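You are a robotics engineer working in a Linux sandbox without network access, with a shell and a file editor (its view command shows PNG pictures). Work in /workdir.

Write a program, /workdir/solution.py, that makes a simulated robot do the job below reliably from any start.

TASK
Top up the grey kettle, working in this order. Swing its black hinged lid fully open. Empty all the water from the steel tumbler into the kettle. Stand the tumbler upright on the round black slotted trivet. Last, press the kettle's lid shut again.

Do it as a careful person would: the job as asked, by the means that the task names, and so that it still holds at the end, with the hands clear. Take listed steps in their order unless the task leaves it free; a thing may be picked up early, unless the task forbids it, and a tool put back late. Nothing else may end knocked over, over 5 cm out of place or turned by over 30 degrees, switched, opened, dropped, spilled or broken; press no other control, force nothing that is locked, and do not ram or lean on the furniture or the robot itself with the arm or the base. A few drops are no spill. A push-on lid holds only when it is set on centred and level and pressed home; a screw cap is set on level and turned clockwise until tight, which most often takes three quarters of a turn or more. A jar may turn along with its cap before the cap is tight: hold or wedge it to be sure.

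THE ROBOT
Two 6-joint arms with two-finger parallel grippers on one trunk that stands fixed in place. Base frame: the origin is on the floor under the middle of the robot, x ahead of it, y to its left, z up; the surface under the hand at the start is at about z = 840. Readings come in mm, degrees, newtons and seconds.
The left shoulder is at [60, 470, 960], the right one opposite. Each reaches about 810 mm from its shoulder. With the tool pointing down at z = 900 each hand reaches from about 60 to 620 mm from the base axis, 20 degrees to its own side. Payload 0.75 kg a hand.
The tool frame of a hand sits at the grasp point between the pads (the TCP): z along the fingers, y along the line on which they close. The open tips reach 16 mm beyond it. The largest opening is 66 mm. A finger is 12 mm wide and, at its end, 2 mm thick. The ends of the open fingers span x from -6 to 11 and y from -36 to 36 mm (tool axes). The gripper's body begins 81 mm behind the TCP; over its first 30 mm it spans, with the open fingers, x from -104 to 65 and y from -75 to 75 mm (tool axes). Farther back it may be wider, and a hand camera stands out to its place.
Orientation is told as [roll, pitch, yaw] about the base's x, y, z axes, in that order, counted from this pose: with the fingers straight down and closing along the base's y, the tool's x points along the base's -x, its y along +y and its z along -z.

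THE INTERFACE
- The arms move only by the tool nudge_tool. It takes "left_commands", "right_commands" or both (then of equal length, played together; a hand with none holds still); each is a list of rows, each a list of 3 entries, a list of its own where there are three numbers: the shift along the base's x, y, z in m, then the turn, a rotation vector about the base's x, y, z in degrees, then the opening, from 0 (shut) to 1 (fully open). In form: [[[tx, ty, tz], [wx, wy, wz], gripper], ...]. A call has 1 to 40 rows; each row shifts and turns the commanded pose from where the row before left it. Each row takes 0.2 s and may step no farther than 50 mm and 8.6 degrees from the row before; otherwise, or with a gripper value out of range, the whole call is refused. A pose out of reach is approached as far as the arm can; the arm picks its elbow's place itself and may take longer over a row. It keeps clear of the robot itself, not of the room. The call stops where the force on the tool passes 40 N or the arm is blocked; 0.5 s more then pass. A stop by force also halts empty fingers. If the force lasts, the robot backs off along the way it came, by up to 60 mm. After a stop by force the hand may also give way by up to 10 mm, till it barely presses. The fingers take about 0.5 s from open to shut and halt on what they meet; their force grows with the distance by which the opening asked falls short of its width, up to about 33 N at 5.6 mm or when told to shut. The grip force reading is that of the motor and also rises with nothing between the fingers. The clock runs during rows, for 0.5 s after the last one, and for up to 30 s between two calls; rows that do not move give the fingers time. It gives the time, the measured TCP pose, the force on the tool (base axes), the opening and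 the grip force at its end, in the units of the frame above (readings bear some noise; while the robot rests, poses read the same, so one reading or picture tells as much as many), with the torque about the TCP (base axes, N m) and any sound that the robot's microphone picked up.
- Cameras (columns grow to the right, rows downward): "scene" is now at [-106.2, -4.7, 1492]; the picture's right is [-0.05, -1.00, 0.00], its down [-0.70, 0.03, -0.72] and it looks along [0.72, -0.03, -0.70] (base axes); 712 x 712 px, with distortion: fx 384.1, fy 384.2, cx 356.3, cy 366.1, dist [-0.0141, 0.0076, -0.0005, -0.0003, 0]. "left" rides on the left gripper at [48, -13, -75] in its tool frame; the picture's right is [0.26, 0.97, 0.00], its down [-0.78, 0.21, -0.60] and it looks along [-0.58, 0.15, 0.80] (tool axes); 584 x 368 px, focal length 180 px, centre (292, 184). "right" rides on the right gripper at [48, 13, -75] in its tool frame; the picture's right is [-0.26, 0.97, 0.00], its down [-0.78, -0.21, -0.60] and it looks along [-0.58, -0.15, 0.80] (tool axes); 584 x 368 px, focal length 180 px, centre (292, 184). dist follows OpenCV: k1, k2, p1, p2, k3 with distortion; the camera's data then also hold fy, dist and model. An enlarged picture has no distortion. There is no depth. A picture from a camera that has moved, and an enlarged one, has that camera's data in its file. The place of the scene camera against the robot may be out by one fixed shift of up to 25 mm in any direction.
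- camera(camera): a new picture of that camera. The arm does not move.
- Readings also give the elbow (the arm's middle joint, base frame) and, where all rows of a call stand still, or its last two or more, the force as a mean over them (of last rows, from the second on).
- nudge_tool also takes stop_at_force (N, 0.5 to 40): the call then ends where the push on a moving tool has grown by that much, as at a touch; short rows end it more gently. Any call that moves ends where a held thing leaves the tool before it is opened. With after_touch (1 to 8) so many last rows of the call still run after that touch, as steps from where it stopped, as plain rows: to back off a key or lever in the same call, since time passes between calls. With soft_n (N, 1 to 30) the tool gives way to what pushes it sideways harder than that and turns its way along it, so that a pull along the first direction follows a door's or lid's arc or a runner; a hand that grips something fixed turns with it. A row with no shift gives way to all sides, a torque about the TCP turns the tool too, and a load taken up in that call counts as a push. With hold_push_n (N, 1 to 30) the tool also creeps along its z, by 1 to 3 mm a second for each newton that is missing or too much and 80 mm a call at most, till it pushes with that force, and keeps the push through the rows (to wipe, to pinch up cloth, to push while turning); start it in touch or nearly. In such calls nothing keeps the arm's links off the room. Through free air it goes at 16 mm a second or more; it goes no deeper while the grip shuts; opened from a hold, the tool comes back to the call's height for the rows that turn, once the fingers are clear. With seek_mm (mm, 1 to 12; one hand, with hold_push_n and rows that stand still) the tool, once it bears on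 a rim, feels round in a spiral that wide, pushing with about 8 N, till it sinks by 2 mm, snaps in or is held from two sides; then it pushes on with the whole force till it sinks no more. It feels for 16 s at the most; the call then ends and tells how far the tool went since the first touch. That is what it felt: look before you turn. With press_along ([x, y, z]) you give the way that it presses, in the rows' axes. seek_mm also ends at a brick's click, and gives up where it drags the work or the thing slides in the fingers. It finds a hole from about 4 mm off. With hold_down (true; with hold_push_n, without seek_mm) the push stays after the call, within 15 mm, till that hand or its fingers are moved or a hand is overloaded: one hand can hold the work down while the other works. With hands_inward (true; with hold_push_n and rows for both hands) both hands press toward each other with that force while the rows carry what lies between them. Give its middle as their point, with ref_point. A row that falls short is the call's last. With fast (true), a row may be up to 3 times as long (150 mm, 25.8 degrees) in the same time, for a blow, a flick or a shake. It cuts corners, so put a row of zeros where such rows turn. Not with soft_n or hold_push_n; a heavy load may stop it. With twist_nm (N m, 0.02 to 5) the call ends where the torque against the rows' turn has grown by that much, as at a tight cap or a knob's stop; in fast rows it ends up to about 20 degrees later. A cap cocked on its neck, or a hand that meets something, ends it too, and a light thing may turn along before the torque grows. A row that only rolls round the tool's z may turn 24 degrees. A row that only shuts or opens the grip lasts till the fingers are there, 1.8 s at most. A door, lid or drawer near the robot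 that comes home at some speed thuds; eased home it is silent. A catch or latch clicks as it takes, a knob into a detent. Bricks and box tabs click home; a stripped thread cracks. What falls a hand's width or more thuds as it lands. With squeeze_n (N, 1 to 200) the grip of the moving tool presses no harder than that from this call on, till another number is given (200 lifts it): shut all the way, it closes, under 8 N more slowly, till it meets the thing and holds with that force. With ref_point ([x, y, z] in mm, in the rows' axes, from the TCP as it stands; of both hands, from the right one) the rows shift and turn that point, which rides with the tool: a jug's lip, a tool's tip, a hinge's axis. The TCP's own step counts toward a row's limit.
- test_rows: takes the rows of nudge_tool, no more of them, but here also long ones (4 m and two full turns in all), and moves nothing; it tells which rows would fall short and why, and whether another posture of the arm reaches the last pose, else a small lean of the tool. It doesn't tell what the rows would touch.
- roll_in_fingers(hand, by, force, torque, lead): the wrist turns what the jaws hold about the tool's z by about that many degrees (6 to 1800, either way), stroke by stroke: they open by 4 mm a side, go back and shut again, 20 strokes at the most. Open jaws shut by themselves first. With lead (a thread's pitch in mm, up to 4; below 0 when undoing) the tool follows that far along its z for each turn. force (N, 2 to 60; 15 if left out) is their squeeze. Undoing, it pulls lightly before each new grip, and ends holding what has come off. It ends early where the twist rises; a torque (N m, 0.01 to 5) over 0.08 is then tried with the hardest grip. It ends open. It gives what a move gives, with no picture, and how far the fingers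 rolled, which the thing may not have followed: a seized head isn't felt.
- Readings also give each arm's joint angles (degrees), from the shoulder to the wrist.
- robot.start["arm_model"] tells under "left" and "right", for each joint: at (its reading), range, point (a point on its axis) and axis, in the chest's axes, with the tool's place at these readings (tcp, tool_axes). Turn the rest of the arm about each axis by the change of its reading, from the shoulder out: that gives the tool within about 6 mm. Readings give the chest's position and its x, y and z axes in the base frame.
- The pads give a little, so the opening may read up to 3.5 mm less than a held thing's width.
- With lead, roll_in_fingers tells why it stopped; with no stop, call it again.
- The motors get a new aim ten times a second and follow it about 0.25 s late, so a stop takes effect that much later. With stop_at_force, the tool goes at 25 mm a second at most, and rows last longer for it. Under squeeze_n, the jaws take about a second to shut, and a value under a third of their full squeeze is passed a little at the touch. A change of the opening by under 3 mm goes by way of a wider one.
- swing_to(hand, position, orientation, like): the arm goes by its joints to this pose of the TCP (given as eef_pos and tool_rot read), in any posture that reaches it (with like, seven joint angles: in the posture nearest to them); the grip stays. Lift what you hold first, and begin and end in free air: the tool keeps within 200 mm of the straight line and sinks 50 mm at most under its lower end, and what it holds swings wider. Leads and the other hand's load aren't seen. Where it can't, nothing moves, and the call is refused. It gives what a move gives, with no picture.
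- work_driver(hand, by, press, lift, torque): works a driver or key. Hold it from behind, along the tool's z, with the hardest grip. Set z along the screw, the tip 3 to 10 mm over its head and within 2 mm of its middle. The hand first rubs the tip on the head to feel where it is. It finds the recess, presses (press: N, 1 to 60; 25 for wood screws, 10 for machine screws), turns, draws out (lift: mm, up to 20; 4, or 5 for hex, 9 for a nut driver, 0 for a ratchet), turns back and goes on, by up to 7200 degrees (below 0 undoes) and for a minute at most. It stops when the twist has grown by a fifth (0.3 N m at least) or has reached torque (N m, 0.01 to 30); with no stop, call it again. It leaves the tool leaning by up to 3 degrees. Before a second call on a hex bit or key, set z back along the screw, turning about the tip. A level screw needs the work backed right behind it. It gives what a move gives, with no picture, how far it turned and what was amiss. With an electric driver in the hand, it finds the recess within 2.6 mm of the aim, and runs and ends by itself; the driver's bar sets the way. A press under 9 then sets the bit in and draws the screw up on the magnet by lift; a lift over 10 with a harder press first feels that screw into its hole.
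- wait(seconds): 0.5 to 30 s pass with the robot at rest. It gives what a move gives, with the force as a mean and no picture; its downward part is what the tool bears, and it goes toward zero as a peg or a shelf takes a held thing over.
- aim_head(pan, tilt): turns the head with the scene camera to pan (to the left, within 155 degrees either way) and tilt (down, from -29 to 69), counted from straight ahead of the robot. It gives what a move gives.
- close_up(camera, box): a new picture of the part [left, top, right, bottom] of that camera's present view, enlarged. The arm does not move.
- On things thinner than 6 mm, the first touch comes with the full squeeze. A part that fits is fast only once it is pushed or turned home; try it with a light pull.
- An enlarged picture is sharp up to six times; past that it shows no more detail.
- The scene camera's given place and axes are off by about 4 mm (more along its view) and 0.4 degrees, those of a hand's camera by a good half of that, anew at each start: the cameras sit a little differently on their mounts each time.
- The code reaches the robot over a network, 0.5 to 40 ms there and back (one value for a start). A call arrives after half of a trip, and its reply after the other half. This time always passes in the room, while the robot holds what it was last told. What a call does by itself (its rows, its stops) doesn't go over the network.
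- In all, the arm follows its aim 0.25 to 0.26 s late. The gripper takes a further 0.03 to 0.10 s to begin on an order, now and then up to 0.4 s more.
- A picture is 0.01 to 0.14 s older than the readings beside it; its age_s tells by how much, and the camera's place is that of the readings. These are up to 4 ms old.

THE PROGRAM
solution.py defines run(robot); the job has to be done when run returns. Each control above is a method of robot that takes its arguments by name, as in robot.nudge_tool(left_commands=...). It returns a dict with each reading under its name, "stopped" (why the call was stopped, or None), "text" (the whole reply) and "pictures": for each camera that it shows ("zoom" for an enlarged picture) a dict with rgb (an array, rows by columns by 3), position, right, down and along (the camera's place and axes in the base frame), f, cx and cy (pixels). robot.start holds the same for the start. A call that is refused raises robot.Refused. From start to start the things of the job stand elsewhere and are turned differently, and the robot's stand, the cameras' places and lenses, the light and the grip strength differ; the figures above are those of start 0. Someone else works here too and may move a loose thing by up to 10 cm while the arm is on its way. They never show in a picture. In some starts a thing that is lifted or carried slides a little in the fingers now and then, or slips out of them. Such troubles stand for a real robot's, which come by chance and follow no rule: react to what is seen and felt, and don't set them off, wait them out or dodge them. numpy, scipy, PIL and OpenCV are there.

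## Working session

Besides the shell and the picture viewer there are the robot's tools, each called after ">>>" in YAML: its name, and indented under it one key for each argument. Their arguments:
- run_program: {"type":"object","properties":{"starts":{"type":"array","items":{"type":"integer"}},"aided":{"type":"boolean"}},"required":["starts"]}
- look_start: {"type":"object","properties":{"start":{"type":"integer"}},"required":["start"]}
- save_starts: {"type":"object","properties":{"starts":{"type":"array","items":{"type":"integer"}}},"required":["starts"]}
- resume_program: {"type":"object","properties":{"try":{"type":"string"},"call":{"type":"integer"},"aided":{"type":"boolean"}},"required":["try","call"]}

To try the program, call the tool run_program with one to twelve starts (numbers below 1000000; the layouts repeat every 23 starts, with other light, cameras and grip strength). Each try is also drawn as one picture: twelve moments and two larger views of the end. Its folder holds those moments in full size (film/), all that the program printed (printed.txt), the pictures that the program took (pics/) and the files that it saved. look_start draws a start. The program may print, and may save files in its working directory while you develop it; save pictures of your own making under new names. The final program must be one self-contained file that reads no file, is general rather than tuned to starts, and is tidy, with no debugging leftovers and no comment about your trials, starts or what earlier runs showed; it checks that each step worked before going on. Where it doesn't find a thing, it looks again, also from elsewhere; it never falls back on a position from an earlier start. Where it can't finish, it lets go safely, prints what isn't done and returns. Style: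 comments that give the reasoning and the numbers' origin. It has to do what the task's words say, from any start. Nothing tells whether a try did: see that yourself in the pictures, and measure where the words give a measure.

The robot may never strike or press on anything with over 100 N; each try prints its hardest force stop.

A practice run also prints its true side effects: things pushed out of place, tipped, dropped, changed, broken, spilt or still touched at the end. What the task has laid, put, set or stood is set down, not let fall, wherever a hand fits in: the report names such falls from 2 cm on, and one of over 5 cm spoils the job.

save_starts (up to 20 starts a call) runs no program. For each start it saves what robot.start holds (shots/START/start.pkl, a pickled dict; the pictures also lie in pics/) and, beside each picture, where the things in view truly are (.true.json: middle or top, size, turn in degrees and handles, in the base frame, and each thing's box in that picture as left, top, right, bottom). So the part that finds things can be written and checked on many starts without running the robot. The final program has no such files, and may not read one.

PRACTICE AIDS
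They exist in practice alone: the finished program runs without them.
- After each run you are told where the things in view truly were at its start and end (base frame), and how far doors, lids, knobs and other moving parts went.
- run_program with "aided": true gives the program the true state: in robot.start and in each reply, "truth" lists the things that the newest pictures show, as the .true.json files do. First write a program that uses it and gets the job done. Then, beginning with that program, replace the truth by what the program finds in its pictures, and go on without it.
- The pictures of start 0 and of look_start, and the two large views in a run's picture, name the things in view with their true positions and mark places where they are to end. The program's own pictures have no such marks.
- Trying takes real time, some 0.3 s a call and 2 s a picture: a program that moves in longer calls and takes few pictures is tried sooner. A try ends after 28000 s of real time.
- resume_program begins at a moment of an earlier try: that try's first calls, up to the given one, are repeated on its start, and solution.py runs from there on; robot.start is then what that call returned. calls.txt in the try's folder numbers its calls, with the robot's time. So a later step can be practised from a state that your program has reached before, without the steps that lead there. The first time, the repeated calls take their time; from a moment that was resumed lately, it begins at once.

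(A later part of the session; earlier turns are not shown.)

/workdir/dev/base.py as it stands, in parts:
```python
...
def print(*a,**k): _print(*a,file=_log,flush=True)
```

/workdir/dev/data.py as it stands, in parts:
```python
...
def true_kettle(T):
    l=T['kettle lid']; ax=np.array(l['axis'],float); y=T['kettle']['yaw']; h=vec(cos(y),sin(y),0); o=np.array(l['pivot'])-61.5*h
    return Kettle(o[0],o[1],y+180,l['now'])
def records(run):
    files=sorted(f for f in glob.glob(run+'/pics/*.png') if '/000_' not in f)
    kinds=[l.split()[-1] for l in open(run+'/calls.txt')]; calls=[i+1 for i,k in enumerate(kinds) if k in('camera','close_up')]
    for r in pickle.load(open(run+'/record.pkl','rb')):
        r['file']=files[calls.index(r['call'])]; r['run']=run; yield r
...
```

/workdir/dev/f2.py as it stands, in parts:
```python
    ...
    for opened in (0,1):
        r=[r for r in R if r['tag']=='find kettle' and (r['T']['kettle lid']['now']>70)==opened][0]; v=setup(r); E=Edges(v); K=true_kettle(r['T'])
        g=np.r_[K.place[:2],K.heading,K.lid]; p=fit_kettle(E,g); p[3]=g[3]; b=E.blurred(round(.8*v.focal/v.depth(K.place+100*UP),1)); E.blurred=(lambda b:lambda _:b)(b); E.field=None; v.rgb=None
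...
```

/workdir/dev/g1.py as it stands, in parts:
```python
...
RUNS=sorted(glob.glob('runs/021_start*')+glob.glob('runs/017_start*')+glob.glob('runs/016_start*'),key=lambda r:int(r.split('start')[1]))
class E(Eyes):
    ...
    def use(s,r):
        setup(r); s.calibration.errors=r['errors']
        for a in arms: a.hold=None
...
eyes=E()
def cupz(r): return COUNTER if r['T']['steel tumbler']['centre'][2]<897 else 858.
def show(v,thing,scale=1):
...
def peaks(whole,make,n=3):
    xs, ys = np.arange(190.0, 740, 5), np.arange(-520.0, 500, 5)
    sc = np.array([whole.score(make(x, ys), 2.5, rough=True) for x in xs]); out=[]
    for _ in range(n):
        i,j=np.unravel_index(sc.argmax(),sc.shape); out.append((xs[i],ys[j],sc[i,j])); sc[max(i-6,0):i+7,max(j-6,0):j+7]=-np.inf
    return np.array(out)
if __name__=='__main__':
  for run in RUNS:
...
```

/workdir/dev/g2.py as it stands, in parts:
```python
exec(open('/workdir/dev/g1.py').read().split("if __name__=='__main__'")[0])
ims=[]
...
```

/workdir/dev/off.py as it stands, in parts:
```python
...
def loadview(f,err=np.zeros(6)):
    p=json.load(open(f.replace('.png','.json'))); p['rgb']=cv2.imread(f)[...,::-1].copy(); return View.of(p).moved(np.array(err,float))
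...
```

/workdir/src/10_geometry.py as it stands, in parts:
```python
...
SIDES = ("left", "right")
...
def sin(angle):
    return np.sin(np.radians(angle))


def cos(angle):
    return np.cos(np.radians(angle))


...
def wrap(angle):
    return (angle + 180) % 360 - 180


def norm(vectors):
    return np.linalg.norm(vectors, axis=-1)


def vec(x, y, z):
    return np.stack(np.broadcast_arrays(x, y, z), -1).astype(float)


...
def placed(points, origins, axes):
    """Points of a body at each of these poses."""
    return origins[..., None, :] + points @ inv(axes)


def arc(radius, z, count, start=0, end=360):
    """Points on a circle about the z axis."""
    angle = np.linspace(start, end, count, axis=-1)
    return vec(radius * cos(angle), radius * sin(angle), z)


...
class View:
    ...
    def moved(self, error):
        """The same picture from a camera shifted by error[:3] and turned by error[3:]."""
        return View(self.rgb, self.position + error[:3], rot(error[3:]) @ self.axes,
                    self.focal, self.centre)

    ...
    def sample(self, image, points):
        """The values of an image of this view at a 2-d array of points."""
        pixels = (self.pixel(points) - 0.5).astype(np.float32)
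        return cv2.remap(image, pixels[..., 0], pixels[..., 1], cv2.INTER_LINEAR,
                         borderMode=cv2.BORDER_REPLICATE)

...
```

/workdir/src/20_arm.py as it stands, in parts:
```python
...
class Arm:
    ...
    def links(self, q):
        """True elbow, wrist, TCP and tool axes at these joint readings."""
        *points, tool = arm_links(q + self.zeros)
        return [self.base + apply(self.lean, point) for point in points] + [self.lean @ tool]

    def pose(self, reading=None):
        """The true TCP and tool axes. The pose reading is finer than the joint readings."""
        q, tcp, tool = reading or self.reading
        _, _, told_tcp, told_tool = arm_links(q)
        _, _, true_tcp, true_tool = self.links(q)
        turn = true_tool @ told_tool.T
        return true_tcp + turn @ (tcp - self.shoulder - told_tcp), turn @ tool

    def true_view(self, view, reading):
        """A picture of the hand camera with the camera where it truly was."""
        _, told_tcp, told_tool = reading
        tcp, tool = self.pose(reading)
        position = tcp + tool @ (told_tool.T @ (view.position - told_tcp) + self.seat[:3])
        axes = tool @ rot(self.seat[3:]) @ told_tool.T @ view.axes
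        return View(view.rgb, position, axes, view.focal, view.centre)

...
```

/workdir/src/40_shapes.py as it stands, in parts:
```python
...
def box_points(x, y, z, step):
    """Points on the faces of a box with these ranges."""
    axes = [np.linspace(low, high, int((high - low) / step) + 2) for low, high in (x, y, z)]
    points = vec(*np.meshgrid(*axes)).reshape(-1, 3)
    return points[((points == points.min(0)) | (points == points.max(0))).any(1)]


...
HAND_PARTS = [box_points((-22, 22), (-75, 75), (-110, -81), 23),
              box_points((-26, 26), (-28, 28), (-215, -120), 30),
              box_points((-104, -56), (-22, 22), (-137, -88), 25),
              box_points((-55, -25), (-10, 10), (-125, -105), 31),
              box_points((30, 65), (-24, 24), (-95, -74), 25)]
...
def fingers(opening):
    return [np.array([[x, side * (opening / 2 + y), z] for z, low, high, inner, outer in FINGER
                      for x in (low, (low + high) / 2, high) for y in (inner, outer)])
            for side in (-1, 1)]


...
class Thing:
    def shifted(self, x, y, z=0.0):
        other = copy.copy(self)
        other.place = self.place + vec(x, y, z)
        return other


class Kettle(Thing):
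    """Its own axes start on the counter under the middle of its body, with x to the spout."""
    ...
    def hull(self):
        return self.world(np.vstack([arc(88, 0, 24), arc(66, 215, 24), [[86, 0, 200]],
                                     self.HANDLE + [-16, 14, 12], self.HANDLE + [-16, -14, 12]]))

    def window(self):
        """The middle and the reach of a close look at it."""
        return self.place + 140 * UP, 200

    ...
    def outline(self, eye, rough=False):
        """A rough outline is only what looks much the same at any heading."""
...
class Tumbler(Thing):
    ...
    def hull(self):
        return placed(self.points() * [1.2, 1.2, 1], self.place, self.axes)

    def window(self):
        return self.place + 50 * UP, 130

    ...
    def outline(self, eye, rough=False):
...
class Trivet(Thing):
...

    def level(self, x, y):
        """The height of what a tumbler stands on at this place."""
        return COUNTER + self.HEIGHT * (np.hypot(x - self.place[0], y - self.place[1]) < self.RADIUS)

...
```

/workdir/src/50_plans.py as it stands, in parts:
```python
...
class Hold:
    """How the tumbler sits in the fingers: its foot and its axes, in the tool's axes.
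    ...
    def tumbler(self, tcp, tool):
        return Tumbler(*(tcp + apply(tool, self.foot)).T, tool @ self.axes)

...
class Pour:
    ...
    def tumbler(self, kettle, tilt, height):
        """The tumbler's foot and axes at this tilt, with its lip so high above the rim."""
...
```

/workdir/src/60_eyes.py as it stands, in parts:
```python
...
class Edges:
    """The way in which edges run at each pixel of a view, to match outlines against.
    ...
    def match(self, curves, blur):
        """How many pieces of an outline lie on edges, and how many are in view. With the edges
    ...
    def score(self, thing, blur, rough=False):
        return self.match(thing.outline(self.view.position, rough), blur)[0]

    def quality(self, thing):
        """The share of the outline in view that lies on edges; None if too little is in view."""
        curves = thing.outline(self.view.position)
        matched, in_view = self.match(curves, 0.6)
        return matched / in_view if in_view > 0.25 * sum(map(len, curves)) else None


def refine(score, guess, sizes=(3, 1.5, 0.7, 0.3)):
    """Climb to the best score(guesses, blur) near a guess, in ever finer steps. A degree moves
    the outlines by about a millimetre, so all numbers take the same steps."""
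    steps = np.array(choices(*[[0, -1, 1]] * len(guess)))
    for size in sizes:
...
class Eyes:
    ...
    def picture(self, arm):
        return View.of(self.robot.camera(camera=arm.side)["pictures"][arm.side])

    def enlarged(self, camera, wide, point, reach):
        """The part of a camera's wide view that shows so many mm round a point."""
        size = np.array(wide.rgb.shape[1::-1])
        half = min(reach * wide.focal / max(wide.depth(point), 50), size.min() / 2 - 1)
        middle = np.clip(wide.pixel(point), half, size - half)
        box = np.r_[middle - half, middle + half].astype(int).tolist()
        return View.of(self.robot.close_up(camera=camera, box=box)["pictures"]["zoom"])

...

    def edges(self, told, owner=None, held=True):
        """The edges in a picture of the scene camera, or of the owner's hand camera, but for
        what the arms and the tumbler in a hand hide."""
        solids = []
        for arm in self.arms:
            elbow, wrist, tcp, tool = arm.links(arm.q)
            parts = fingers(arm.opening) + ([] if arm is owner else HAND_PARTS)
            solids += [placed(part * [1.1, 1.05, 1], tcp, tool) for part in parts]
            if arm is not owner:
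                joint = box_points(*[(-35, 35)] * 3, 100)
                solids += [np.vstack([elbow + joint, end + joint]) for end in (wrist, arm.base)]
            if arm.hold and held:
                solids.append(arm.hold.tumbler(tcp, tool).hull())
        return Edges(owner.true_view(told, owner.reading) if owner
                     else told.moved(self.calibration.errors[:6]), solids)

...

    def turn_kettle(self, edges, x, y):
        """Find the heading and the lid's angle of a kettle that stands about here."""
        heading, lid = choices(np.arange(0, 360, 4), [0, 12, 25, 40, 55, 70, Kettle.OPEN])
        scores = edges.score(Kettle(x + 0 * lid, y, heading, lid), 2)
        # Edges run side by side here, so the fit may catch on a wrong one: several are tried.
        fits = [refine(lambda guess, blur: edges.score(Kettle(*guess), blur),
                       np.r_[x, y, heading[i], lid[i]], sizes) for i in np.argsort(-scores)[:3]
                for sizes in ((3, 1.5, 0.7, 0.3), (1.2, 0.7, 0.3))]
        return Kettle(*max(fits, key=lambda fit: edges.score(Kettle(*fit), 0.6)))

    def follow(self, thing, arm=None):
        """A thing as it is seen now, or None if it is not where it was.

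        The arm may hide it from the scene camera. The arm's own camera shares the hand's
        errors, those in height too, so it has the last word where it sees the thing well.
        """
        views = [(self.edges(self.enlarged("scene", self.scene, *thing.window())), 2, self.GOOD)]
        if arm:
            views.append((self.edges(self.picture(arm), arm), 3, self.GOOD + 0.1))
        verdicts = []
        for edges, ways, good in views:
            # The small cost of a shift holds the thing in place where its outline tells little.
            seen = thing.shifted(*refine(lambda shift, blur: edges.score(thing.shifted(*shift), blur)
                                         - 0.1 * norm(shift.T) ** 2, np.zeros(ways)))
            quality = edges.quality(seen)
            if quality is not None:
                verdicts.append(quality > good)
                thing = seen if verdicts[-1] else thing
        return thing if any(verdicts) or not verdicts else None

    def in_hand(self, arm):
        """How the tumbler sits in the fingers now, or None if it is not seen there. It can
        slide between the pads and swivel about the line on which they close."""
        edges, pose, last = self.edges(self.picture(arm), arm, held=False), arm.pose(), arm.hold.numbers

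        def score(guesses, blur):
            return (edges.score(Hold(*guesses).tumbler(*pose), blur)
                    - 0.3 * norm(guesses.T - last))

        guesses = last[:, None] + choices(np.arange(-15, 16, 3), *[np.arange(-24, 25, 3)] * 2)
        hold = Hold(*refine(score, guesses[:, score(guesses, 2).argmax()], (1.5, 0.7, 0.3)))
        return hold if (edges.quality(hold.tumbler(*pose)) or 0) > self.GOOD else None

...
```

View /workdir/dev/a.png

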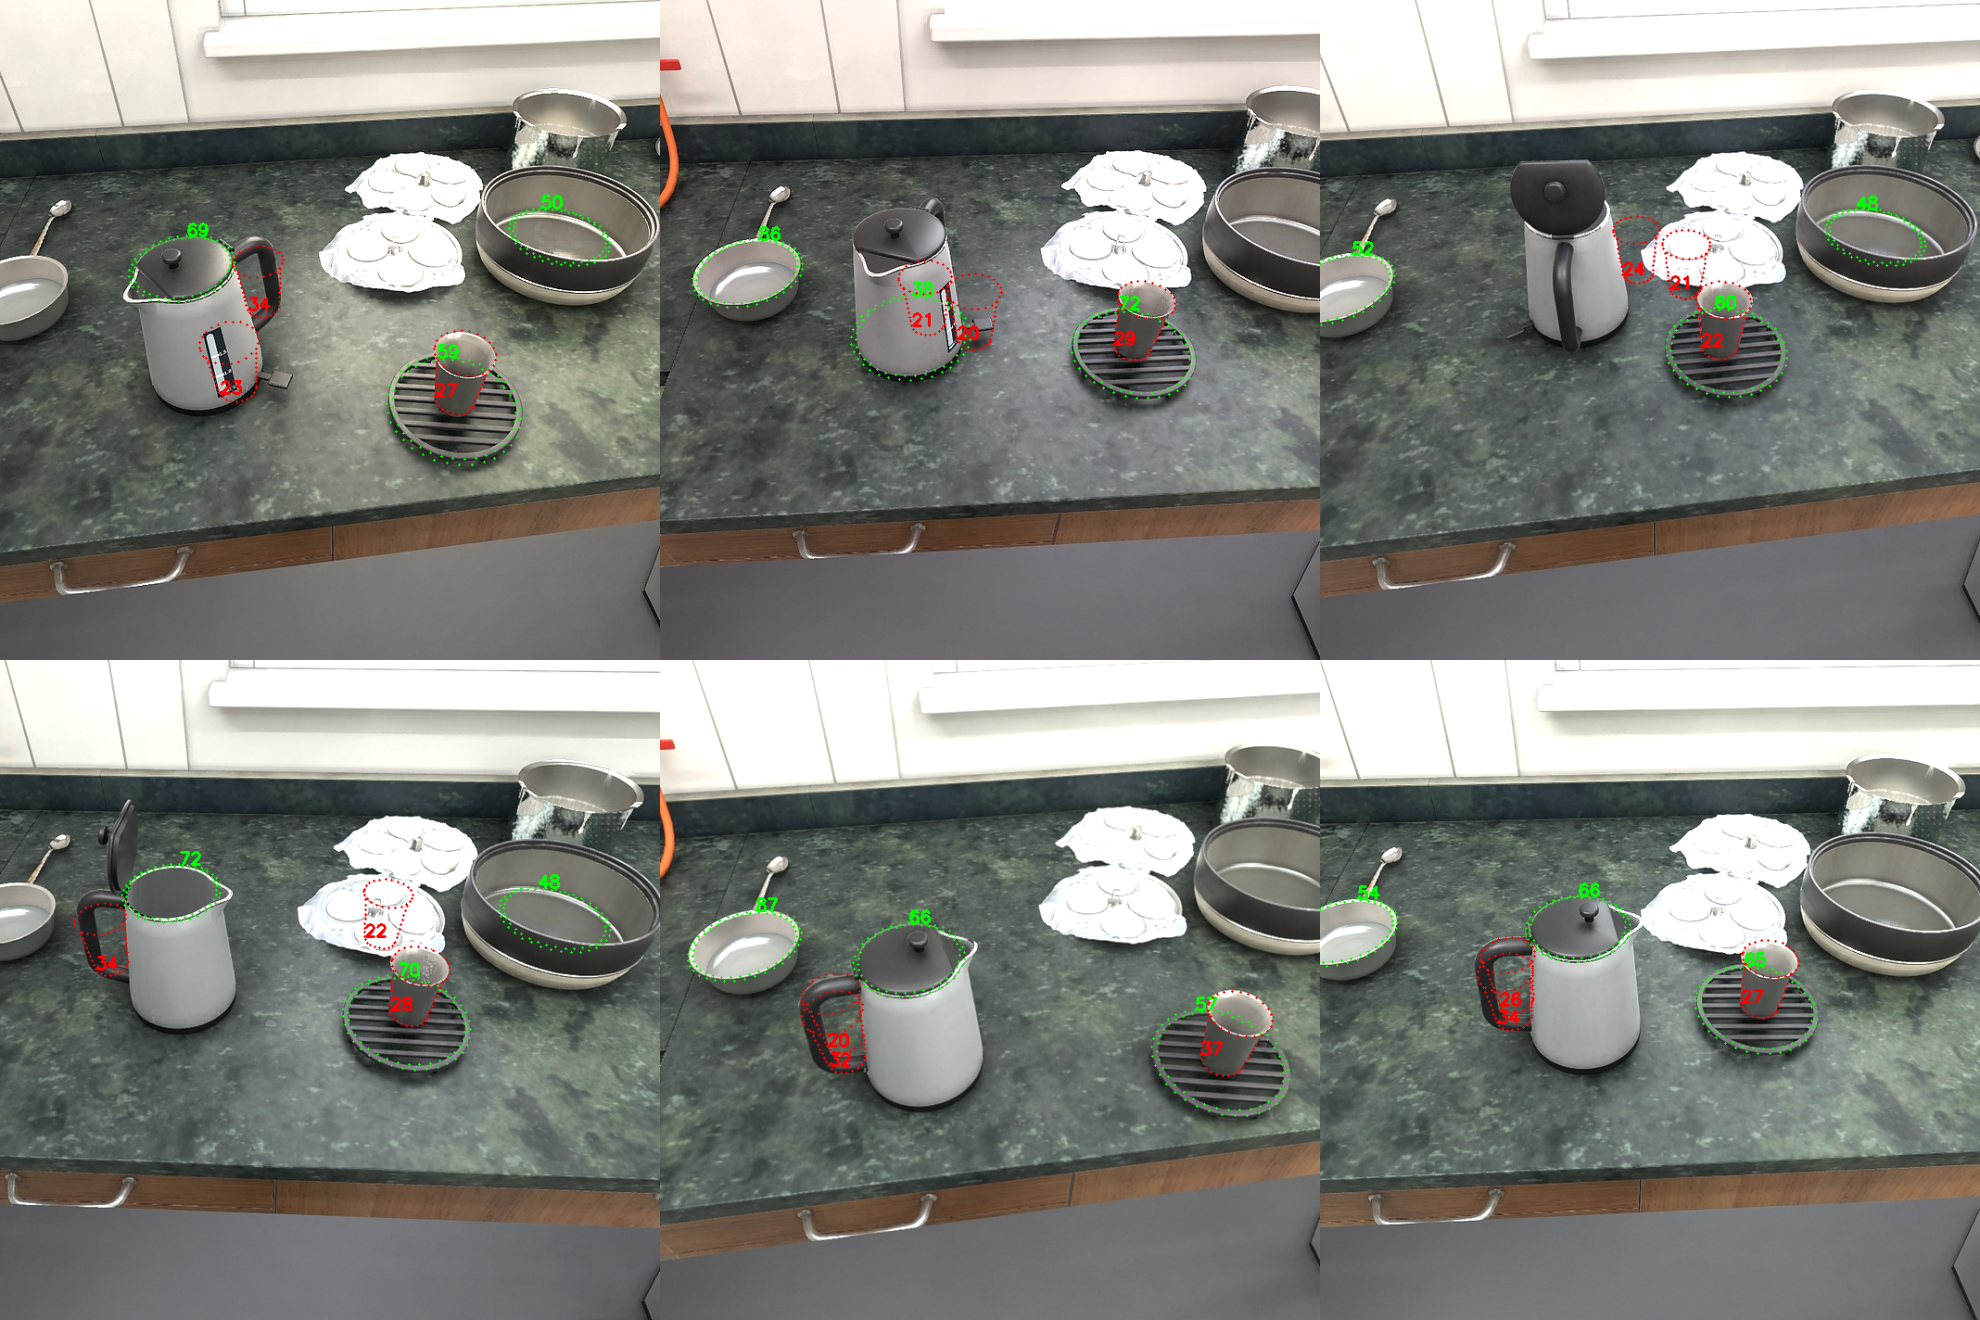

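```bash
cd /workdir && python3 - <<'EOF'
s=open('src/60_eyes.py').read()
a=s.index('    def edges(self, told'); b=s.index('    def turn_kettle')
s=s[:a]+'''    def edges(self, told, owner=None, hidden=()):
        """The edges in a picture of the scene camera, or of the owner's hand camera, but for
        what the arms and the hidden things cover."""
        solids = [thing.hull() for thing in hidden]
        for arm in self.arms:
            elbow, wrist, tcp, tool = arm.links(arm.q)
            parts = fingers(arm.opening) + ([] if arm is owner else HAND_PARTS)
            solids += [placed(part * [1.1, 1.05, 1], tcp, tool) for part in parts]
            if arm is not owner:
                joint = box_points(*[(-35, 35)] * 3, 100)
                solids += [np.vstack([elbow + joint, end + joint]) for end in (wrist, arm.base)]
        return Edges(owner.true_view(told, owner.reading) if owner
                     else told.moved(self.calibration.errors[:6]), solids)

    def held(self):
        return [arm.hold.tumbler(*arm.pose()) for arm in self.arms if arm.hold]

    # -- things

    def find(self, make, last, known, owner=None):
        """Find a thing among the known ones, with the scene camera or the owner's hand camera.

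        make(x, y) gives the thing at a place. Its last place is looked at closely first, and
        then those where it matches best in a picture of the whole workplace.
        """
        camera, wide = (owner.side, self.picture(owner)) if owner else ("scene", self.scene)

        def look_at(point, reach):
            return self.edges(self.enlarged(camera, wide, point, reach), owner, known + self.held())

        def places():
            if last:
                yield last.place[:2]
            whole = look_at(vec(470, -40, 900), 520)
            xs, ys = np.arange(190.0, 740, 5), np.arange(-520.0, 500, 5)
            scores = np.array([whole.score(make(x, ys), 2.5, rough=True) for x in xs])
            for _ in range(4):
                i, j = np.unravel_index(scores.argmax(), scores.shape)
                scores[max(i - 6, 0):i + 7, max(j - 6, 0):j + 7] = -np.inf
                yield np.array([xs[i], ys[j]])

        for place in places():
            edges = look_at(*make(*place).window())
            thing = make(*refine(lambda at, blur: edges.score(make(*at), blur, rough=True), place))
            if isinstance(thing, Kettle):
                thing = self.turn_kettle(edges, *thing.place[:2])
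            # Bowls and pots have rims like the trivet's, but not its slats.
            if isinstance(thing, Trivet) and edges.grain(thing.slats()) < 0.2:
                continue
            if (edges.quality(thing) or 0) > self.GOOD:
                return thing
        return None

'''+s[b:]
s=s.replace('''        views = [(self.edges(self.enlarged("scene", self.scene, *thing.window())), 2, self.GOOD)]
        if arm:
            views.append((self.edges(self.picture(arm), arm), 3, self.GOOD + 0.1))
''','''        scene = self.enlarged("scene", self.scene, *thing.window())
        views = [(self.edges(scene, None, self.held()), 2, self.GOOD)]
        if arm:
            views.append((self.edges(self.picture(arm), arm, self.held()), 3, self.GOOD + 0.1))
''')
s=s.replace("self.edges(self.picture(arm), arm, held=False)","self.edges(self.picture(arm), arm)")
s=s.replace('''        return matched / in_view if in_view > 0.25 * sum(map(len, curves)) else None
''','''        return matched / in_view if in_view > 0.25 * sum(map(len, curves)) else None

    def grain(self, points):
        """How far the edges at a 2-d array of points all run one way, from 0 to 1."""
        total = self.view.sample(self.blurred(2.0), points).sum((0, 1))
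        return norm(total[:2]) / max(total[2], 1)
''')
open('src/60_eyes.py','w').write(s)
s=open('src/40_shapes.py').read()
s=s.replace('''    def level(self, x, y):''','''    def slats(self):
        return self.place + np.array([arc(radius, self.HEIGHT, 40) for radius in range(20, 75, 5)])

    def level(self, x, y):''')
open('src/40_shapes.py','w').write(s)
EOF
cat > dev/g3.py <<'EOF'
exec(open('/workdir/dev/g1.py').read().split("if __name__=='__main__'")[0])
for run in RUNS:
    R=[r for r in records(run) if r['tag']=='survey']
    for r in [R[0],R[-1]]:
        eyes.use(r); K=true_kettle(r['T']); whole=eyes.edges(loadview(r['file']),None,[K]); V=Trivet(*r['T']['trivet']['top'][:2]); c=r['T']['steel tumbler']['centre']
        out=[]
        for make,true in ((Trivet,V.place),(lambda x,y:Tumbler(x,y,V.level(x,y)),c)):
            o=''
            for x,y,s in peaks(whole,make):
                t=make(*refine(lambda at,b:whole.score(make(*at),b,True),np.array([x,y]))); d=norm(t.place[:2]-true[:2])
                o+=' %s%3.0f q%.2f'%('+' if d<25 else ' ',s,whole.quality(t) or -1)+(' g%.2f'%whole.grain(t.slats()) if make is Trivet else '')
            out.append(o)
        print(run[5:].ljust(12),*out,sep=' |',flush=True)
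EOF
python3 dev/g3.py
```

```text
017_start0   | + 80 q0.72 g0.79   56 q0.68 g0.18   50 q0.40 g0.73 | + 41 q0.65   20 q0.24   19 q0.23
017_start0   | + 65 q0.62 g0.44   54 q0.67 g0.17   46 q0.33 g0.17 | + 27 q0.48   20 q0.23   18 q0.21
016_start0   | + 80 q0.72 g0.79   56 q0.68 g0.18   50 q0.40 g0.73 | + 41 q0.65   20 q0.24   19 q0.23
016_start0   | + 68 q0.64 g0.45   55 q0.67 g0.17   46 q0.33 g0.17 | + 26 q0.44   19 q0.23   17 q0.19
017_start1   |   87 q0.71 g0.13 + 63 q0.53 g0.75   36 q0.27 g0.06 | + 39 q0.50   18 q0.23   18 q0.22
017_start1   |   89 q0.68 g0.13 + 61 q0.59 g0.44   33 q0.24 g0.15 | + 31 q0.51   19 q0.24   17 q0.21
017_start2   |   64 q0.65 g0.12 + 61 q0.51 g0.58   38 q0.30 g0.28 | + 36 q0.49   17 q0.20   17 q0.22
017_start2   |   64 q0.66 g0.12 + 57 q0.59 g0.35   38 q0.29 g0.28 | + 42 q0.63   18 q0.23   18 q0.21
017_start3   | + 73 q0.62 g0.76   44 q0.32 g0.28 + 43 q0.43 g0.70 | + 28 q0.47   20 q0.25   19 q0.22
017_start3   | + 62 q0.59 g0.43   46 q0.66 g0.19   43 q0.31 g0.29 | + 28 q0.51   18 q0.22   18 q0.21
021_start4   |   88 q0.66 g0.13 + 74 q0.68 g0.55   46 q0.33 g0.25 | + 38 q0.54   28 q0.36   23 q0.28
021_start4   |   88 q0.66 g0.13 + 64 q0.63 g0.35   46 q0.34 g0.25 | + 34 q0.50   27 q0.34   21 q0.27
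017_start5   | + 77 q0.65 g0.79   61 q0.66 g0.16 + 61 q0.54 g0.72 | + 33 q0.45   18 q0.21   18 q0.25
017_start5   | + 68 q0.61 g0.42   63 q0.68 g0.14   49 q0.36 g0.28 | + 28 q0.41   19 q0.24   19 q0.23
017_start6   | + 80 q0.67 g0.73   50 q0.36 g0.22   48 q0.69 g0.20 | + 33 q0.55   21 q0.24   19 q0.22
017_start6   | + 59 q0.57 g0.39   50 q0.36 g0.21   48 q0.68 g0.19 | + 27 q0.48   20 q0.23   18 q0.22
017_start7   | + 73 q0.62 g0.60   59 q0.67 g0.15   40 q0.29 g0.31 | + 33 q0.57   24 q0.28   22 q0.28
017_start7   | + 61 q0.57 g0.35   59 q0.66 g0.14   39 q0.29 g0.32 | + 34 q0.50   23 q0.28   22 q0.28
016_start8   | + 70 q0.60 g0.57   54 q0.69 g0.14   46 q0.33 g0.26 | + 32 q0.44   23 q0.28   22 q0.25
016_start8   |   86 q0.66 g0.14 + 64 q0.59 g0.35   45 q0.33 g0.27 | + 33 q0.56   25 q0.29   19 q0.22
021_start9   | + 79 q0.61 g0.77   50 q0.36 g0.13   47 q0.71 g0.21 | + 36 q0.46   20 q0.26   18 q0.21
021_start9   | + 70 q0.63 g0.48   48 q0.34 g0.13   45 q0.71 g0.21 | + 28 q0.49   22 q0.26   20 q0.24
017_start9   | + 79 q0.61 g0.77   50 q0.36 g0.13   47 q0.71 g0.21 | + 36 q0.46   20 q0.26   18 q0.21
017_start9   | + 80 q0.72 g0.77   47 q0.34 g0.14   46 q0.71 g0.20 | + 37 q0.58   22 q0.26   18 q0.27
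017_start10  | + 65 q0.52 g0.82   53 q0.67 g0.16 + 47 q0.37 g0.72 | + 38 q0.49   18 q0.22   16 q0.19
017_start10  | + 72 q0.63 g0.48   52 q0.67 g0.15   43 q0.31 g0.19 | + 25 q0.42   20 q0.23   18 q0.21
021_start11  | + 81 q0.64 g0.82 + 58 q0.50 g0.77   52 q0.67 g0.19 | + 34 q0.51   19 q0.22   17 q0.21
021_start11  | + 66 q0.57 g0.42   52 q0.66 g0.18   47 q0.34 g0.20 | + 26 q0.40   19 q0.23   18 q0.22
017_start11  | + 81 q0.64 g0.82 + 58 q0.50 g0.77   52 q0.67 g0.19 | + 34 q0.51   19 q0.22   17 q0.21
017_start11  | + 67 q0.58 g0.44   51 q0.67 g0.18   48 q0.34 g0.20 | + 24 q0.40   19 q0.23   18 q0.20
021_start12  | + 76 q0.61 g0.81   56 q0.40 g0.20 + 49 q0.47 g0.77 | + 41 q0.55   20 q0.22   17 q0.20
021_start12  | + 59 q0.55 g0.44   53 q0.37 g0.21   42 q0.31 g0.29 | + 30 q0.48   20 q0.22   17 q0.20
017_start13  | + 80 q0.66 g0.66   58 q0.41 g0.24   49 q0.36 g0.29 | + 30 q0.46   21 q0.24   21 q0.26
017_start13  | + 63 q0.48 g0.37   58 q0.42 g0.25   49 q0.37 g0.29 | + 28 q0.44   23 q0.31   21 q0.25
017_start14  | + 69 q0.64 g0.63   54 q0.39 g0.17   39 q0.29 g0.28 | + 39 q0.54   18 q0.24   18 q0.22
017_start14  | + 55 q0.55 g0.35   53 q0.38 g0.16   38 q0.28 g0.28 | + 33 q0.53   19 q0.22   18 q0.22
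021_start15  | + 73 q0.60 g0.74   69 q0.68 g0.15 + 42 q0.41 g0.69 | + 38 q0.53   20 q0.24   17 q0.21
021_start15  |   68 q0.67 g0.14 + 60 q0.60 g0.41   40 q0.29 g0.28 | + 27 q0.49   18 q0.22   17 q0.20
021_start16  |   90 q0.69 g0.13 + 68 q0.59 g0.69 + 38 q0.48 g0.69 | + 35 q0.48   20 q0.25   17 q0.21
021_start16  |   87 q0.66 g0.13 + 57 q0.57 g0.40   33 q0.24 g0.07 | + 37 q0.58   16 q0.21   16 q0.19
021_start17  | + 80 q0.62 g0.83   71 q0.65 g0.13   49 q0.38 g0.76 | + 40 q0.53   17 q0.20   16 q0.18
021_start17  |   70 q0.66 g0.13 + 66 q0.60 g0.45   41 q0.30 g0.23 | + 25 q0.44   18 q0.21   18 q0.21
021_start18  | + 78 q0.69 g0.75   51 q0.68 g0.18   49 q0.40 g0.70 | + 33 q0.50   21 q0.26   19 q0.22
021_start18  | + 60 q0.57 g0.43   52 q0.68 g0.18   48 q0.36 g0.16 | + 22 q0.45   21 q0.25   19 q0.22
021_start19  |   87 q0.67 g0.13 + 71 q0.65 g0.71   34 q0.36 g0.65 | + 42 q0.63   16 q0.19   16 q0.20
021_start19  |   84 q0.65 g0.12 + 59 q0.58 g0.40   31 q0.23 g0.07 | + 32 q0.52   17 q0.21   16 q0.19
021_start20  | + 72 q0.59 g0.63   43 q0.61 g0.20   41 q0.30 g0.24 | + 37 q0.53   24 q0.28   24 q0.30
021_start20  | + 69 q0.64 g0.41   43 q0.31 g0.20   42 q0.62 g0.19 | + 32 q0.50   26 q0.32   25 q0.29
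021_start21  |   86 q0.72 g0.14 + 85 q0.66 g0.81   57 q0.49 g0.75 | + 37 q0.55   18 q0.21   17 q0.20
021_start21  |   86 q0.66 g0.13 + 72 q0.62 g0.44   36 q0.35 g0.48 | + 29 q0.48   18 q0.24   18 q0.21
021_start22  | + 77 q0.67 g0.71   64 q0.68 g0.15   51 q0.42 g0.64 | + 34 q0.51   20 q0.25   19 q0.21
021_start22  | + 70 q0.60 g0.40   63 q0.67 g0.14   43 q0.34 g0.20 | + 28 q0.47   19 q0.23   17 q0.20
```

```bash
cd /workdir && cat > dev/g4.py <<'EOF'
exec(open('/workdir/dev/g1.py').read().split("if __name__=='__main__'")[0])
rng=np.random.default_rng(0); ims=[]
def fit(E,t,ways): 
    d=refine(lambda s,b:E.score(t.shifted(*s),b)-0.1*norm(s.T)**2,np.zeros(ways)); return d,E.quality(t.shifted(*d))
kind=sys.argv[1]
for run in RUNS:
    found=None
    for r in records(run):
        if not r['errors'].any(): continue
        if r['tag']=='find kettle' and kind=='Kettle':
            eyes.use(r); K=true_kettle(r['T']); E=eyes.edges(loadview(r['file'])); x,y=refine(lambda at,b:E.score(Kettle(*at),b,True),K.place[:2]+3); found=eyes.turn_kettle(E,x,y)
            print(run[5:].ljust(12),'find',found.place[:2]-K.place[:2],'%5.1f %5.1f of %.0f q%.2f'%(wrap(found.heading-K.heading),found.lid-K.lid,K.lid,E.quality(found)))
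        if r['tag']=='hand': lasthold=r
        if r['tag']!='follow '+kind: continue
        eyes.use(r); T=r['T']; c=T['steel tumbler']['centre']
        for a in arms:
            if 45<a.opening<60 and norm(a.pose()[0]-c)<60: a.hold=Hold()
        if not r['camera']: t={'Kettle':found,'Trivet':Trivet(*T['trivet']['top'][:2]),'Tumbler':Tumbler(*c[:2],cupz(r))}[kind]
        owner=r['camera'] and arms[SIDES.index(r['camera'])]; E=eyes.edges(loadview(r['file']),owner,eyes.held()); ways=3 if owner else 2
        d,q=fit(E,t,ways); C=t.outline(E.view.position); vis=E.match(C,.6)[1]/sum(map(len,C))
        wrong=[]
        for ang in range(0,360,45):
            for dist in (20,35,60):
                dd,qq=fit(E,t.shifted(dist*cos(ang),dist*sin(ang)),ways)
                if qq and norm(dd)<8: wrong.append(qq)
        print(run[5:].ljust(12),(r['camera'] or 'scene').ljust(5),'open %2.0f'%(owner.opening if owner else 0),'vis %.2f q %.2f'%(vis,q or -1),'wrong %.2f'%max(wrong+[0]),d,flush=True)
        if not owner and q and q>.33: t=t.shifted(*d)
EOF
python3 dev/g4.py Trivet > dev/o1.txt & python3 dev/g4.py Tumbler > dev/o2.txt; wait; cat dev/o1.txt dev/o2.txt
```

```text
017_start0   scene open  0 vis 0.63 q 0.66 wrong 0.22 [ 1.5 -1.9]
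017_start0   right open 53 vis 0.40 q 0.59 wrong 0.58 [-2.5  2.1 -3.4]
016_start0   scene open  0 vis 0.61 q 0.66 wrong 0.23 [ 1.8 -1.9]
016_start0   right open 54 vis 0.36 q 0.58 wrong 0.58 [-2.1  1.1 -4.2]
017_start1   scene open  0 vis 0.56 q 0.63 wrong 0.30 [-4.2 -2.7]
017_start1   right open 52 vis 0.23 q -1.00 wrong 0.50 [-0.5  1.2 -1.8]
017_start2   scene open  0 vis 0.43 q 0.59 wrong 0.25 [ 0.7 -1.8]
017_start2   right open 53 vis 0.28 q 0.44 wrong 0.47 [-0.  -2.2 -0.5]
017_start3   scene open  0 vis 0.74 q 0.63 wrong 0.35 [-4.1 -3. ]
017_start3   right open 53 vis 0.42 q 0.42 wrong 0.50 [-2.1  0.8 -0.5]
021_start4   scene open  0 vis 0.63 q 0.60 wrong 0.24 [-1.1 -4.9]
021_start4   right open 54 vis 0.45 q 0.49 wrong 0.48 [ 2.3  0.8 -1.1]
017_start5   scene open  0 vis 0.67 q 0.73 wrong 0.29 [3.  1.8]
017_start5   right open 53 vis 0.44 q 0.57 wrong 0.55 [-0.5  2.6 -2.2]
017_start6   scene open  0 vis 0.71 q 0.70 wrong 0.25 [ 2.6 -0.3]
017_start6   right open 54 vis 0.39 q 0.47 wrong 0.43 [ 0.3 -0.7 -2.4]
017_start7   scene open  0 vis 0.72 q 0.67 wrong 0.28 [4.2 4.5]
017_start7   right open 54 vis 0.38 q 0.53 wrong 0.46 [ 2.3 -1.3 -2. ]
016_start8   scene open  0 vis 0.60 q 0.65 wrong 0.34 [-3.3 -1.1]
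016_start8   right open 54 vis 0.42 q 0.50 wrong 0.43 [ 0.5 -0.9 -1.5]
021_start9   scene open  0 vis 0.62 q 0.68 wrong 0.40 [-7.8  6.3]
021_start9   right open 55 vis 0.45 q 0.56 wrong 0.57 [-0.8 -1.1 -2.3]
017_start10  scene open  0 vis 0.62 q 0.71 wrong 0.36 [1.9 3.7]
017_start10  right open 54 vis 0.34 q 0.62 wrong 0.58 [-2.2  3.2 -3. ]
021_start11  scene open  0 vis 0.61 q 0.37 wrong 0.26 [-2.5  2.5]
021_start11  left  open 53 vis 0.32 q 0.63 wrong 0.69 [ 1.  -1.2 -1.2]
017_start11  scene open  0 vis 0.59 q 0.37 wrong 0.27 [-3.7  3.2]
017_start11  left  open 54 vis 0.32 q 0.66 wrong 0.68 [ 0.4 -0.3 -1. ]
021_start12  scene open  0 vis 0.58 q 0.68 wrong 0.27 [-0.7  1.8]
021_start12  left  open 53 vis 0.30 q 0.57 wrong 0.54 [-0.3 -1.  -1.5]
017_start13  scene open  0 vis 0.56 q 0.77 wrong 0.33 [ 1.9 -1.9]
017_start13  left  open 54 vis 0.28 q 0.63 wrong 0.65 [-0.5 -0.3 -0.8]
017_start14  scene open  0 vis 0.56 q 0.66 wrong 0.29 [-1.5 -0.7]
017_start14  left  open 54 vis 0.39 q 0.56 wrong 0.58 [-0.8 -1.8 -2.5]
021_start15  scene open  0 vis 0.73 q 0.66 wrong 0.35 [-4.5  0.3]
021_start15  right open 53 vis 0.39 q 0.47 wrong 0.42 [-0.1 -0.3 -2.6]
021_start16  scene open  0 vis 0.32 q 0.62 wrong 0.22 [4.9 0.5]
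021_start16  right open 51 vis 0.47 q 0.56 wrong 0.52 [-3.4 -1.8 -2.3]
021_start17  scene open  0 vis 0.62 q 0.68 wrong 0.28 [3.4 1.9]
021_start17  right open 52 vis 0.47 q 0.63 wrong 0.61 [ 0.2  0.  -0.8]
021_start18  scene open  0 vis 0.61 q 0.31 wrong 0.22 [-2.2  1.5]
021_start18  right open 55 vis 0.27 q 0.54 wrong 0.49 [-1.8 -0.8 -1.5]
021_start19  scene open  0 vis 0.33 q 0.64 wrong 0.32 [-3.7  1.8]
021_start19  right open 54 vis 0.29 q 0.53 wrong 0.47 [-3.2 -0.2 -2.9]
021_start20  scene open  0 vis 0.59 q 0.74 wrong 0.34 [-0.4  2.2]
021_start20  right open 53 vis 0.33 q 0.64 wrong 0.63 [-0.6 -0.3 -0.4]
021_start21  scene open  0 vis 0.54 q 0.69 wrong 0.29 [3.7 2.7]
021_start21  right open 54 vis 0.30 q 0.62 wrong 0.59 [-2.  -3.2 -2.3]
021_start22  scene open  0 vis 0.63 q 0.65 wrong 0.29 [-2.7 -0.8]
021_start22  right open 54 vis 0.36 q 0.51 wrong 0.50 [ 1.2  0.8 -0.5]
017_start0   scene open  0 vis 0.96 q 0.56 wrong 0.14 [ 2.7 -1.1]
017_start0   right open 66 vis 0.96 q 0.57 wrong 0.57 [ 0.  -0.7 -0.7]
017_start0   scene open  0 vis 0.96 q 0.55 wrong 0.14 [ 2.7 -1.1]
017_start0   right open 66 vis 0.96 q 0.85 wrong 0.35 [1.1 1.5 0.3]
016_start0   scene open  0 vis 0.96 q 0.55 wrong 0.15 [ 3.3 -0.8]
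016_start0   right open 66 vis 0.96 q 0.54 wrong 0.54 [0.7 1.7 0. ]
016_start0   scene open  0 vis 0.96 q 0.54 wrong 0.14 [ 3.3 -0.8]
016_start0   right open 66 vis 0.96 q 0.86 wrong 0.35 [0.3 0.7 0.3]
017_start1   scene open  0 vis 0.92 q 0.52 wrong 0.09 [-3.7 -2.7]
017_start1   right open 66 vis 0.96 q 0.57 wrong 0.51 [0.7 0.  1.1]
017_start1   scene open  0 vis 0.96 q 0.50 wrong 0.10 [-3.7 -2.7]
017_start1   right open 66 vis 0.96 q 0.81 wrong 0.32 [0.  0.  1.5]
017_start2   scene open  0 vis 0.90 q 0.54 wrong 0.07 [ 0.8 -1.5]
017_start2   right open 66 vis 0.96 q 0.62 wrong 0.55 [ 0.4 -0.8  1.1]
017_start2   scene open  0 vis 0.96 q 0.52 wrong 0.05 [ 0.8 -1.5]
017_start2   right open 66 vis 0.96 q 0.81 wrong 0.28 [ 0.  -0.7  1.2]
017_start3   scene open  0 vis 0.96 q 0.52 wrong 0.11 [-2.6 -2.7]
017_start3   right open 66 vis 0.96 q 0.44 wrong 0.49 [-0.5  1.7  0. ]
017_start3   scene open  0 vis 0.96 q 0.53 wrong 0.13 [-2.6 -2.7]
017_start3   right open 66 vis 0.96 q 0.70 wrong 0.32 [-0.7  0.1  0.8]
021_start4   scene open  0 vis 0.86 q 0.54 wrong 0.10 [-1.1 -3.4]
021_start4   right open 66 vis 0.96 q 0.61 wrong 0.55 [1.3 0.4 0.4]
021_start4   scene open  0 vis 0.91 q 0.54 wrong 0.12 [-1.1 -3.4]
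021_start4   right open 66 vis 0.96 q 0.77 wrong 0.29 [-0.4  0.8  0. ]
017_start5   scene open  0 vis 0.96 q 0.49 wrong 0.11 [1.9 0.7]
017_start5   right open 66 vis 0.96 q 0.52 wrong 0.52 [1.  2.  0.7]
017_start5   scene open  0 vis 0.96 q 0.50 wrong 0.13 [1.9 0.7]
017_start5   right open 66 vis 0.90 q 0.82 wrong 0.35 [0.8 0.4 0.8]
017_start6   scene open  0 vis 0.96 q 0.50 wrong 0.08 [ 1.5 -0.3]
017_start6   left  open 66 vis 0.96 q 0.63 wrong 0.62 [-1.9  0.7  0. ]
017_start6   scene open  0 vis 0.96 q 0.49 wrong 0.07 [ 1.5 -0.3]
017_start6   left  open 66 vis 0.92 q 0.80 wrong 0.38 [-0.7 -2.1  0.3]
017_start6   scene open  0 vis 0.96 q 0.49 wrong 0.10 [1.5 0. ]
017_start6   right open 66 vis 0.96 q 0.45 wrong 0.49 [0.4 3.3 0. ]
017_start6   scene open  0 vis 0.96 q 0.49 wrong 0.11 [1.5 0. ]
017_start6   right open 66 vis 0.96 q 0.78 wrong 0.29 [0.  1.5 0.4]
017_start7   scene open  0 vis 0.96 q 0.56 wrong 0.13 [2.5 3.8]
017_start7   left  open 66 vis 0.96 q 0.62 wrong 0.56 [-0.3  1.5  1.1]
017_start7   scene open  0 vis 0.96 q 0.56 wrong 0.14 [2.5 3.8]
017_start7   left  open 66 vis 0.96 q 0.80 wrong 0.33 [ 0.8 -1.1  1.5]
017_start7   scene open  0 vis 0.96 q 0.51 wrong 0.11 [1.8 3.7]
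017_start7   right open 66 vis 0.96 q 0.48 wrong 0.50 [-1.4 -1.4  0. ]
017_start7   scene open  0 vis 0.96 q 0.52 wrong 0.12 [1.8 3.4]
017_start7   right open 66 vis 0.95 q 0.82 wrong 0.32 [0.  1.2 0. ]
016_start8   scene open  0 vis 0.96 q 0.50 wrong 0.10 [-2.2 -0.8]
016_start8   left  open 66 vis 0.96 q 0.70 wrong 0.60 [-1.2  1.2 -1.1]
016_start8   scene open  0 vis 0.96 q 0.48 wrong 0.10 [-2.2 -0.8]
016_start8   left  open 66 vis 0.96 q 0.84 wrong 0.34 [ 0.4 -0.7  0.4]
016_start8   scene open  0 vis 0.96 q 0.49 wrong 0.09 [-2.5 -0.3]
016_start8   right open 66 vis 0.96 q 0.62 wrong 0.60 [-0.7  2.6 -0.7]
016_start8   scene open  0 vis 0.96 q 0.49 wrong 0.10 [-2.5 -0.3]
016_start8   right open 66 vis 0.95 q 0.72 wrong 0.35 [-0.7  1.8 -0.3]
021_start9   scene open  0 vis 0.96 q 0.54 wrong 0.08 [-7.9  4.2]
021_start9   left  open 66 vis 0.91 q 0.60 wrong 0.49 [-4.2 -4.  -4. ]
021_start9   scene open  0 vis 0.96 q 0.55 wrong 0.09 [-7.9  4.2]
021_start9   left  open 66 vis 0.93 q 0.84 wrong 0.33 [ 0.3  0.  -3. ]
021_start9   scene open  0 vis 0.96 q 0.55 wrong 0.13 [-8.2  4.8]
021_start9   right open 66 vis 0.91 q 0.57 wrong 0.52 [ 1.2  1.9 -0.7]
021_start9   scene open  0 vis 0.96 q 0.55 wrong 0.13 [-8.2  4.9]
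021_start9   right open 66 vis 0.94 q 0.83 wrong 0.33 [0.7 0.4 0. ]
017_start10  scene open  0 vis 0.95 q 0.57 wrong 0.14 [2.2 1.8]
017_start10  left  open 66 vis 0.96 q 0.66 wrong 0.57 [-1.4  1.4 -0.4]
017_start10  scene open  0 vis 0.96 q 0.58 wrong 0.14 [2.2 1.8]
017_start10  left  open 66 vis 0.96 q 0.86 wrong 0.33 [-0.3 -0.9  0.4]
017_start10  scene open  0 vis 0.96 q 0.51 wrong 0.09 [0.8 1.5]
017_start10  right open 66 vis 0.96 q 0.50 wrong 0.49 [-1.4 -1.  -1.1]
017_start10  scene open  0 vis 0.96 q 0.52 wrong 0.09 [0.8 1.5]
017_start10  right open 66 vis 0.96 q 0.85 wrong 0.32 [ 0.4  1.5 -0.3]
021_start11  scene open  0 vis 0.96 q 0.50 wrong 0.09 [3.  2.6]
021_start11  left  open 66 vis 0.87 q 0.67 wrong 0.60 [-0.8  1.2 -0.3]
021_start11  scene open  0 vis 0.92 q 0.49 wrong 0.09 [3.  2.6]
021_start11  left  open 66 vis 0.67 q 0.80 wrong 0.45 [-0.4 -1.4  0.7]
017_start11  scene open  0 vis 0.96 q 0.50 wrong 0.08 [1.9 2.7]
017_start11  left  open 66 vis 0.96 q 0.70 wrong 0.57 [ 1.4 -1.   0. ]
017_start11  scene open  0 vis 0.96 q 0.48 wrong 0.09 [1.8 2.7]
017_start11  left  open 66 vis 0.96 q 0.80 wrong 0.35 [ 0.4 -1.1  0.8]
021_start12  scene open  0 vis 0.93 q 0.57 wrong 0.09 [-0.4  1.9]
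021_start12  left  open 66 vis 0.96 q 0.67 wrong 0.59 [ 2.8 -0.7 -1.1]
021_start12  scene open  0 vis 0.96 q 0.56 wrong 0.09 [-0.7  1.9]
021_start12  left  open 66 vis 0.96 q 0.77 wrong 0.32 [ 1.8 -0.7  0.3]
017_start13  scene open  0 vis 0.96 q 0.55 wrong 0.11 [ 3.  -2.3]
017_start13  left  open 66 vis 0.96 q 0.75 wrong 0.62 [-0.1  0.4 -1. ]
017_start13  scene open  0 vis 0.96 q 0.55 wrong 0.11 [ 3.  -2.3]
017_start13  left  open 66 vis 0.96 q 0.77 wrong 0.35 [ 1.4 -1.8  0.3]
017_start14  scene open  0 vis 0.96 q 0.50 wrong 0.08 [-1.8 -0.3]
017_start14  left  open 66 vis 0.96 q 0.61 wrong 0.53 [ 0.8  0.7 -0.4]
017_start14  scene open  0 vis 0.96 q 0.49 wrong 0.08 [-1.8 -0.3]
017_start14  left  open 66 vis 0.96 q 0.79 wrong 0.30 [ 1.2 -2.  -0.3]
021_start15  scene open  0 vis 0.90 q 0.55 wrong 0.12 [-4.2  0.4]
021_start15  right open 66 vis 0.96 q 0.66 wrong 0.61 [-1.5 -1.1 -0.8]
021_start15  scene open  0 vis 0.96 q 0.56 wrong 0.17 [-4.2  0.4]
021_start15  right open 66 vis 0.96 q 0.82 wrong 0.35 [0.4 0.4 0. ]
021_start16  scene open  0 vis 0.94 q 0.49 wrong 0.11 [4.5 0.7]
021_start16  right open 66 vis 0.96 q 0.66 wrong 0.56 [ 2.9 -1.5  0.3]
021_start16  scene open  0 vis 0.96 q 0.48 wrong 0.10 [4.8 0.7]
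021_start16  right open 66 vis 0.96 q 0.83 wrong 0.32 [0.3 0.7 0.7]
021_start17  scene open  0 vis 0.96 q 0.53 wrong 0.12 [3.7 0.8]
021_start17  right open 66 vis 0.96 q 0.53 wrong 0.57 [ 0.3  2.2 -0.5]
021_start17  scene open  0 vis 0.91 q 0.55 wrong 0.13 [3.7 0.8]
021_start17  right open 66 vis 0.78 q 0.75 wrong 0.36 [ 0.3  0.8 -0.7]
021_start18  scene open  0 vis 0.96 q 0.50 wrong 0.11 [ 5.5 -1.9]
021_start18  left  open 66 vis 0.96 q 0.61 wrong 0.56 [6.4 4.4 0. ]
021_start18  scene open  0 vis 0.96 q 0.48 wrong 0.11 [ 5.5 -1.9]
021_start18  left  open 66 vis 0.96 q 0.78 wrong 0.33 [-1.8 -1.9  1.5]
021_start18  scene open  0 vis 0.96 q 0.48 wrong 0.09 [ 5.5 -1.5]
021_start18  right open 66 vis 0.96 q 0.57 wrong 0.52 [-0.3 -0.6 -0.4]
021_start18  scene open  0 vis 0.96 q 0.49 wrong 0.09 [ 5.5 -1.8]
021_start18  right open 66 vis 0.96 q 0.78 wrong 0.30 [0.5 0.8 0.8]
021_start19  scene open  0 vis 0.94 q 0.49 wrong 0.10 [-4.1  1.1]
021_start19  right open 66 vis 0.96 q 0.65 wrong 0.61 [ 1.3  0.3 -0.3]
021_start19  scene open  0 vis 0.96 q 0.50 wrong 0.12 [-4.1  1.1]
021_start19  right open 66 vis 0.96 q 0.83 wrong 0.35 [0.  0.3 0. ]
021_start20  scene open  0 vis 0.96 q 0.54 wrong 0.14 [-1.5  1.2]
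021_start20  right open 66 vis 0.96 q 0.57 wrong 0.56 [ 1.5  1.8 -0.3]
021_start20  scene open  0 vis 0.96 q 0.52 wrong 0.18 [-1.5  1.2]
021_start20  right open 66 vis 0.96 q 0.78 wrong 0.36 [0.3 0.3 0.3]
021_start21  scene open  0 vis 0.96 q 0.54 wrong 0.10 [3.3 1.9]
021_start21  right open 66 vis 0.96 q 0.64 wrong 0.57 [-0.1 -0.8 -1. ]
021_start21  scene open  0 vis 0.96 q 0.53 wrong 0.11 [3.3 1.9]
021_start21  right open 66 vis 0.96 q 0.75 wrong 0.34 [1.2 0.  0.3]
021_start22  scene open  0 vis 0.96 q 0.51 wrong 0.08 [-1.2  0.3]
021_start22  right open 66 vis 0.96 q 0.47 wrong 0.48 [-5.7  5.  -0.3]
021_start22  scene open  0 vis 0.96 q 0.52 wrong 0.08 [-1.2  0.3]
021_start22  right open 66 vis 0.96 q 0.71 wrong 0.31 [-0.8  0.7  0.7]
```

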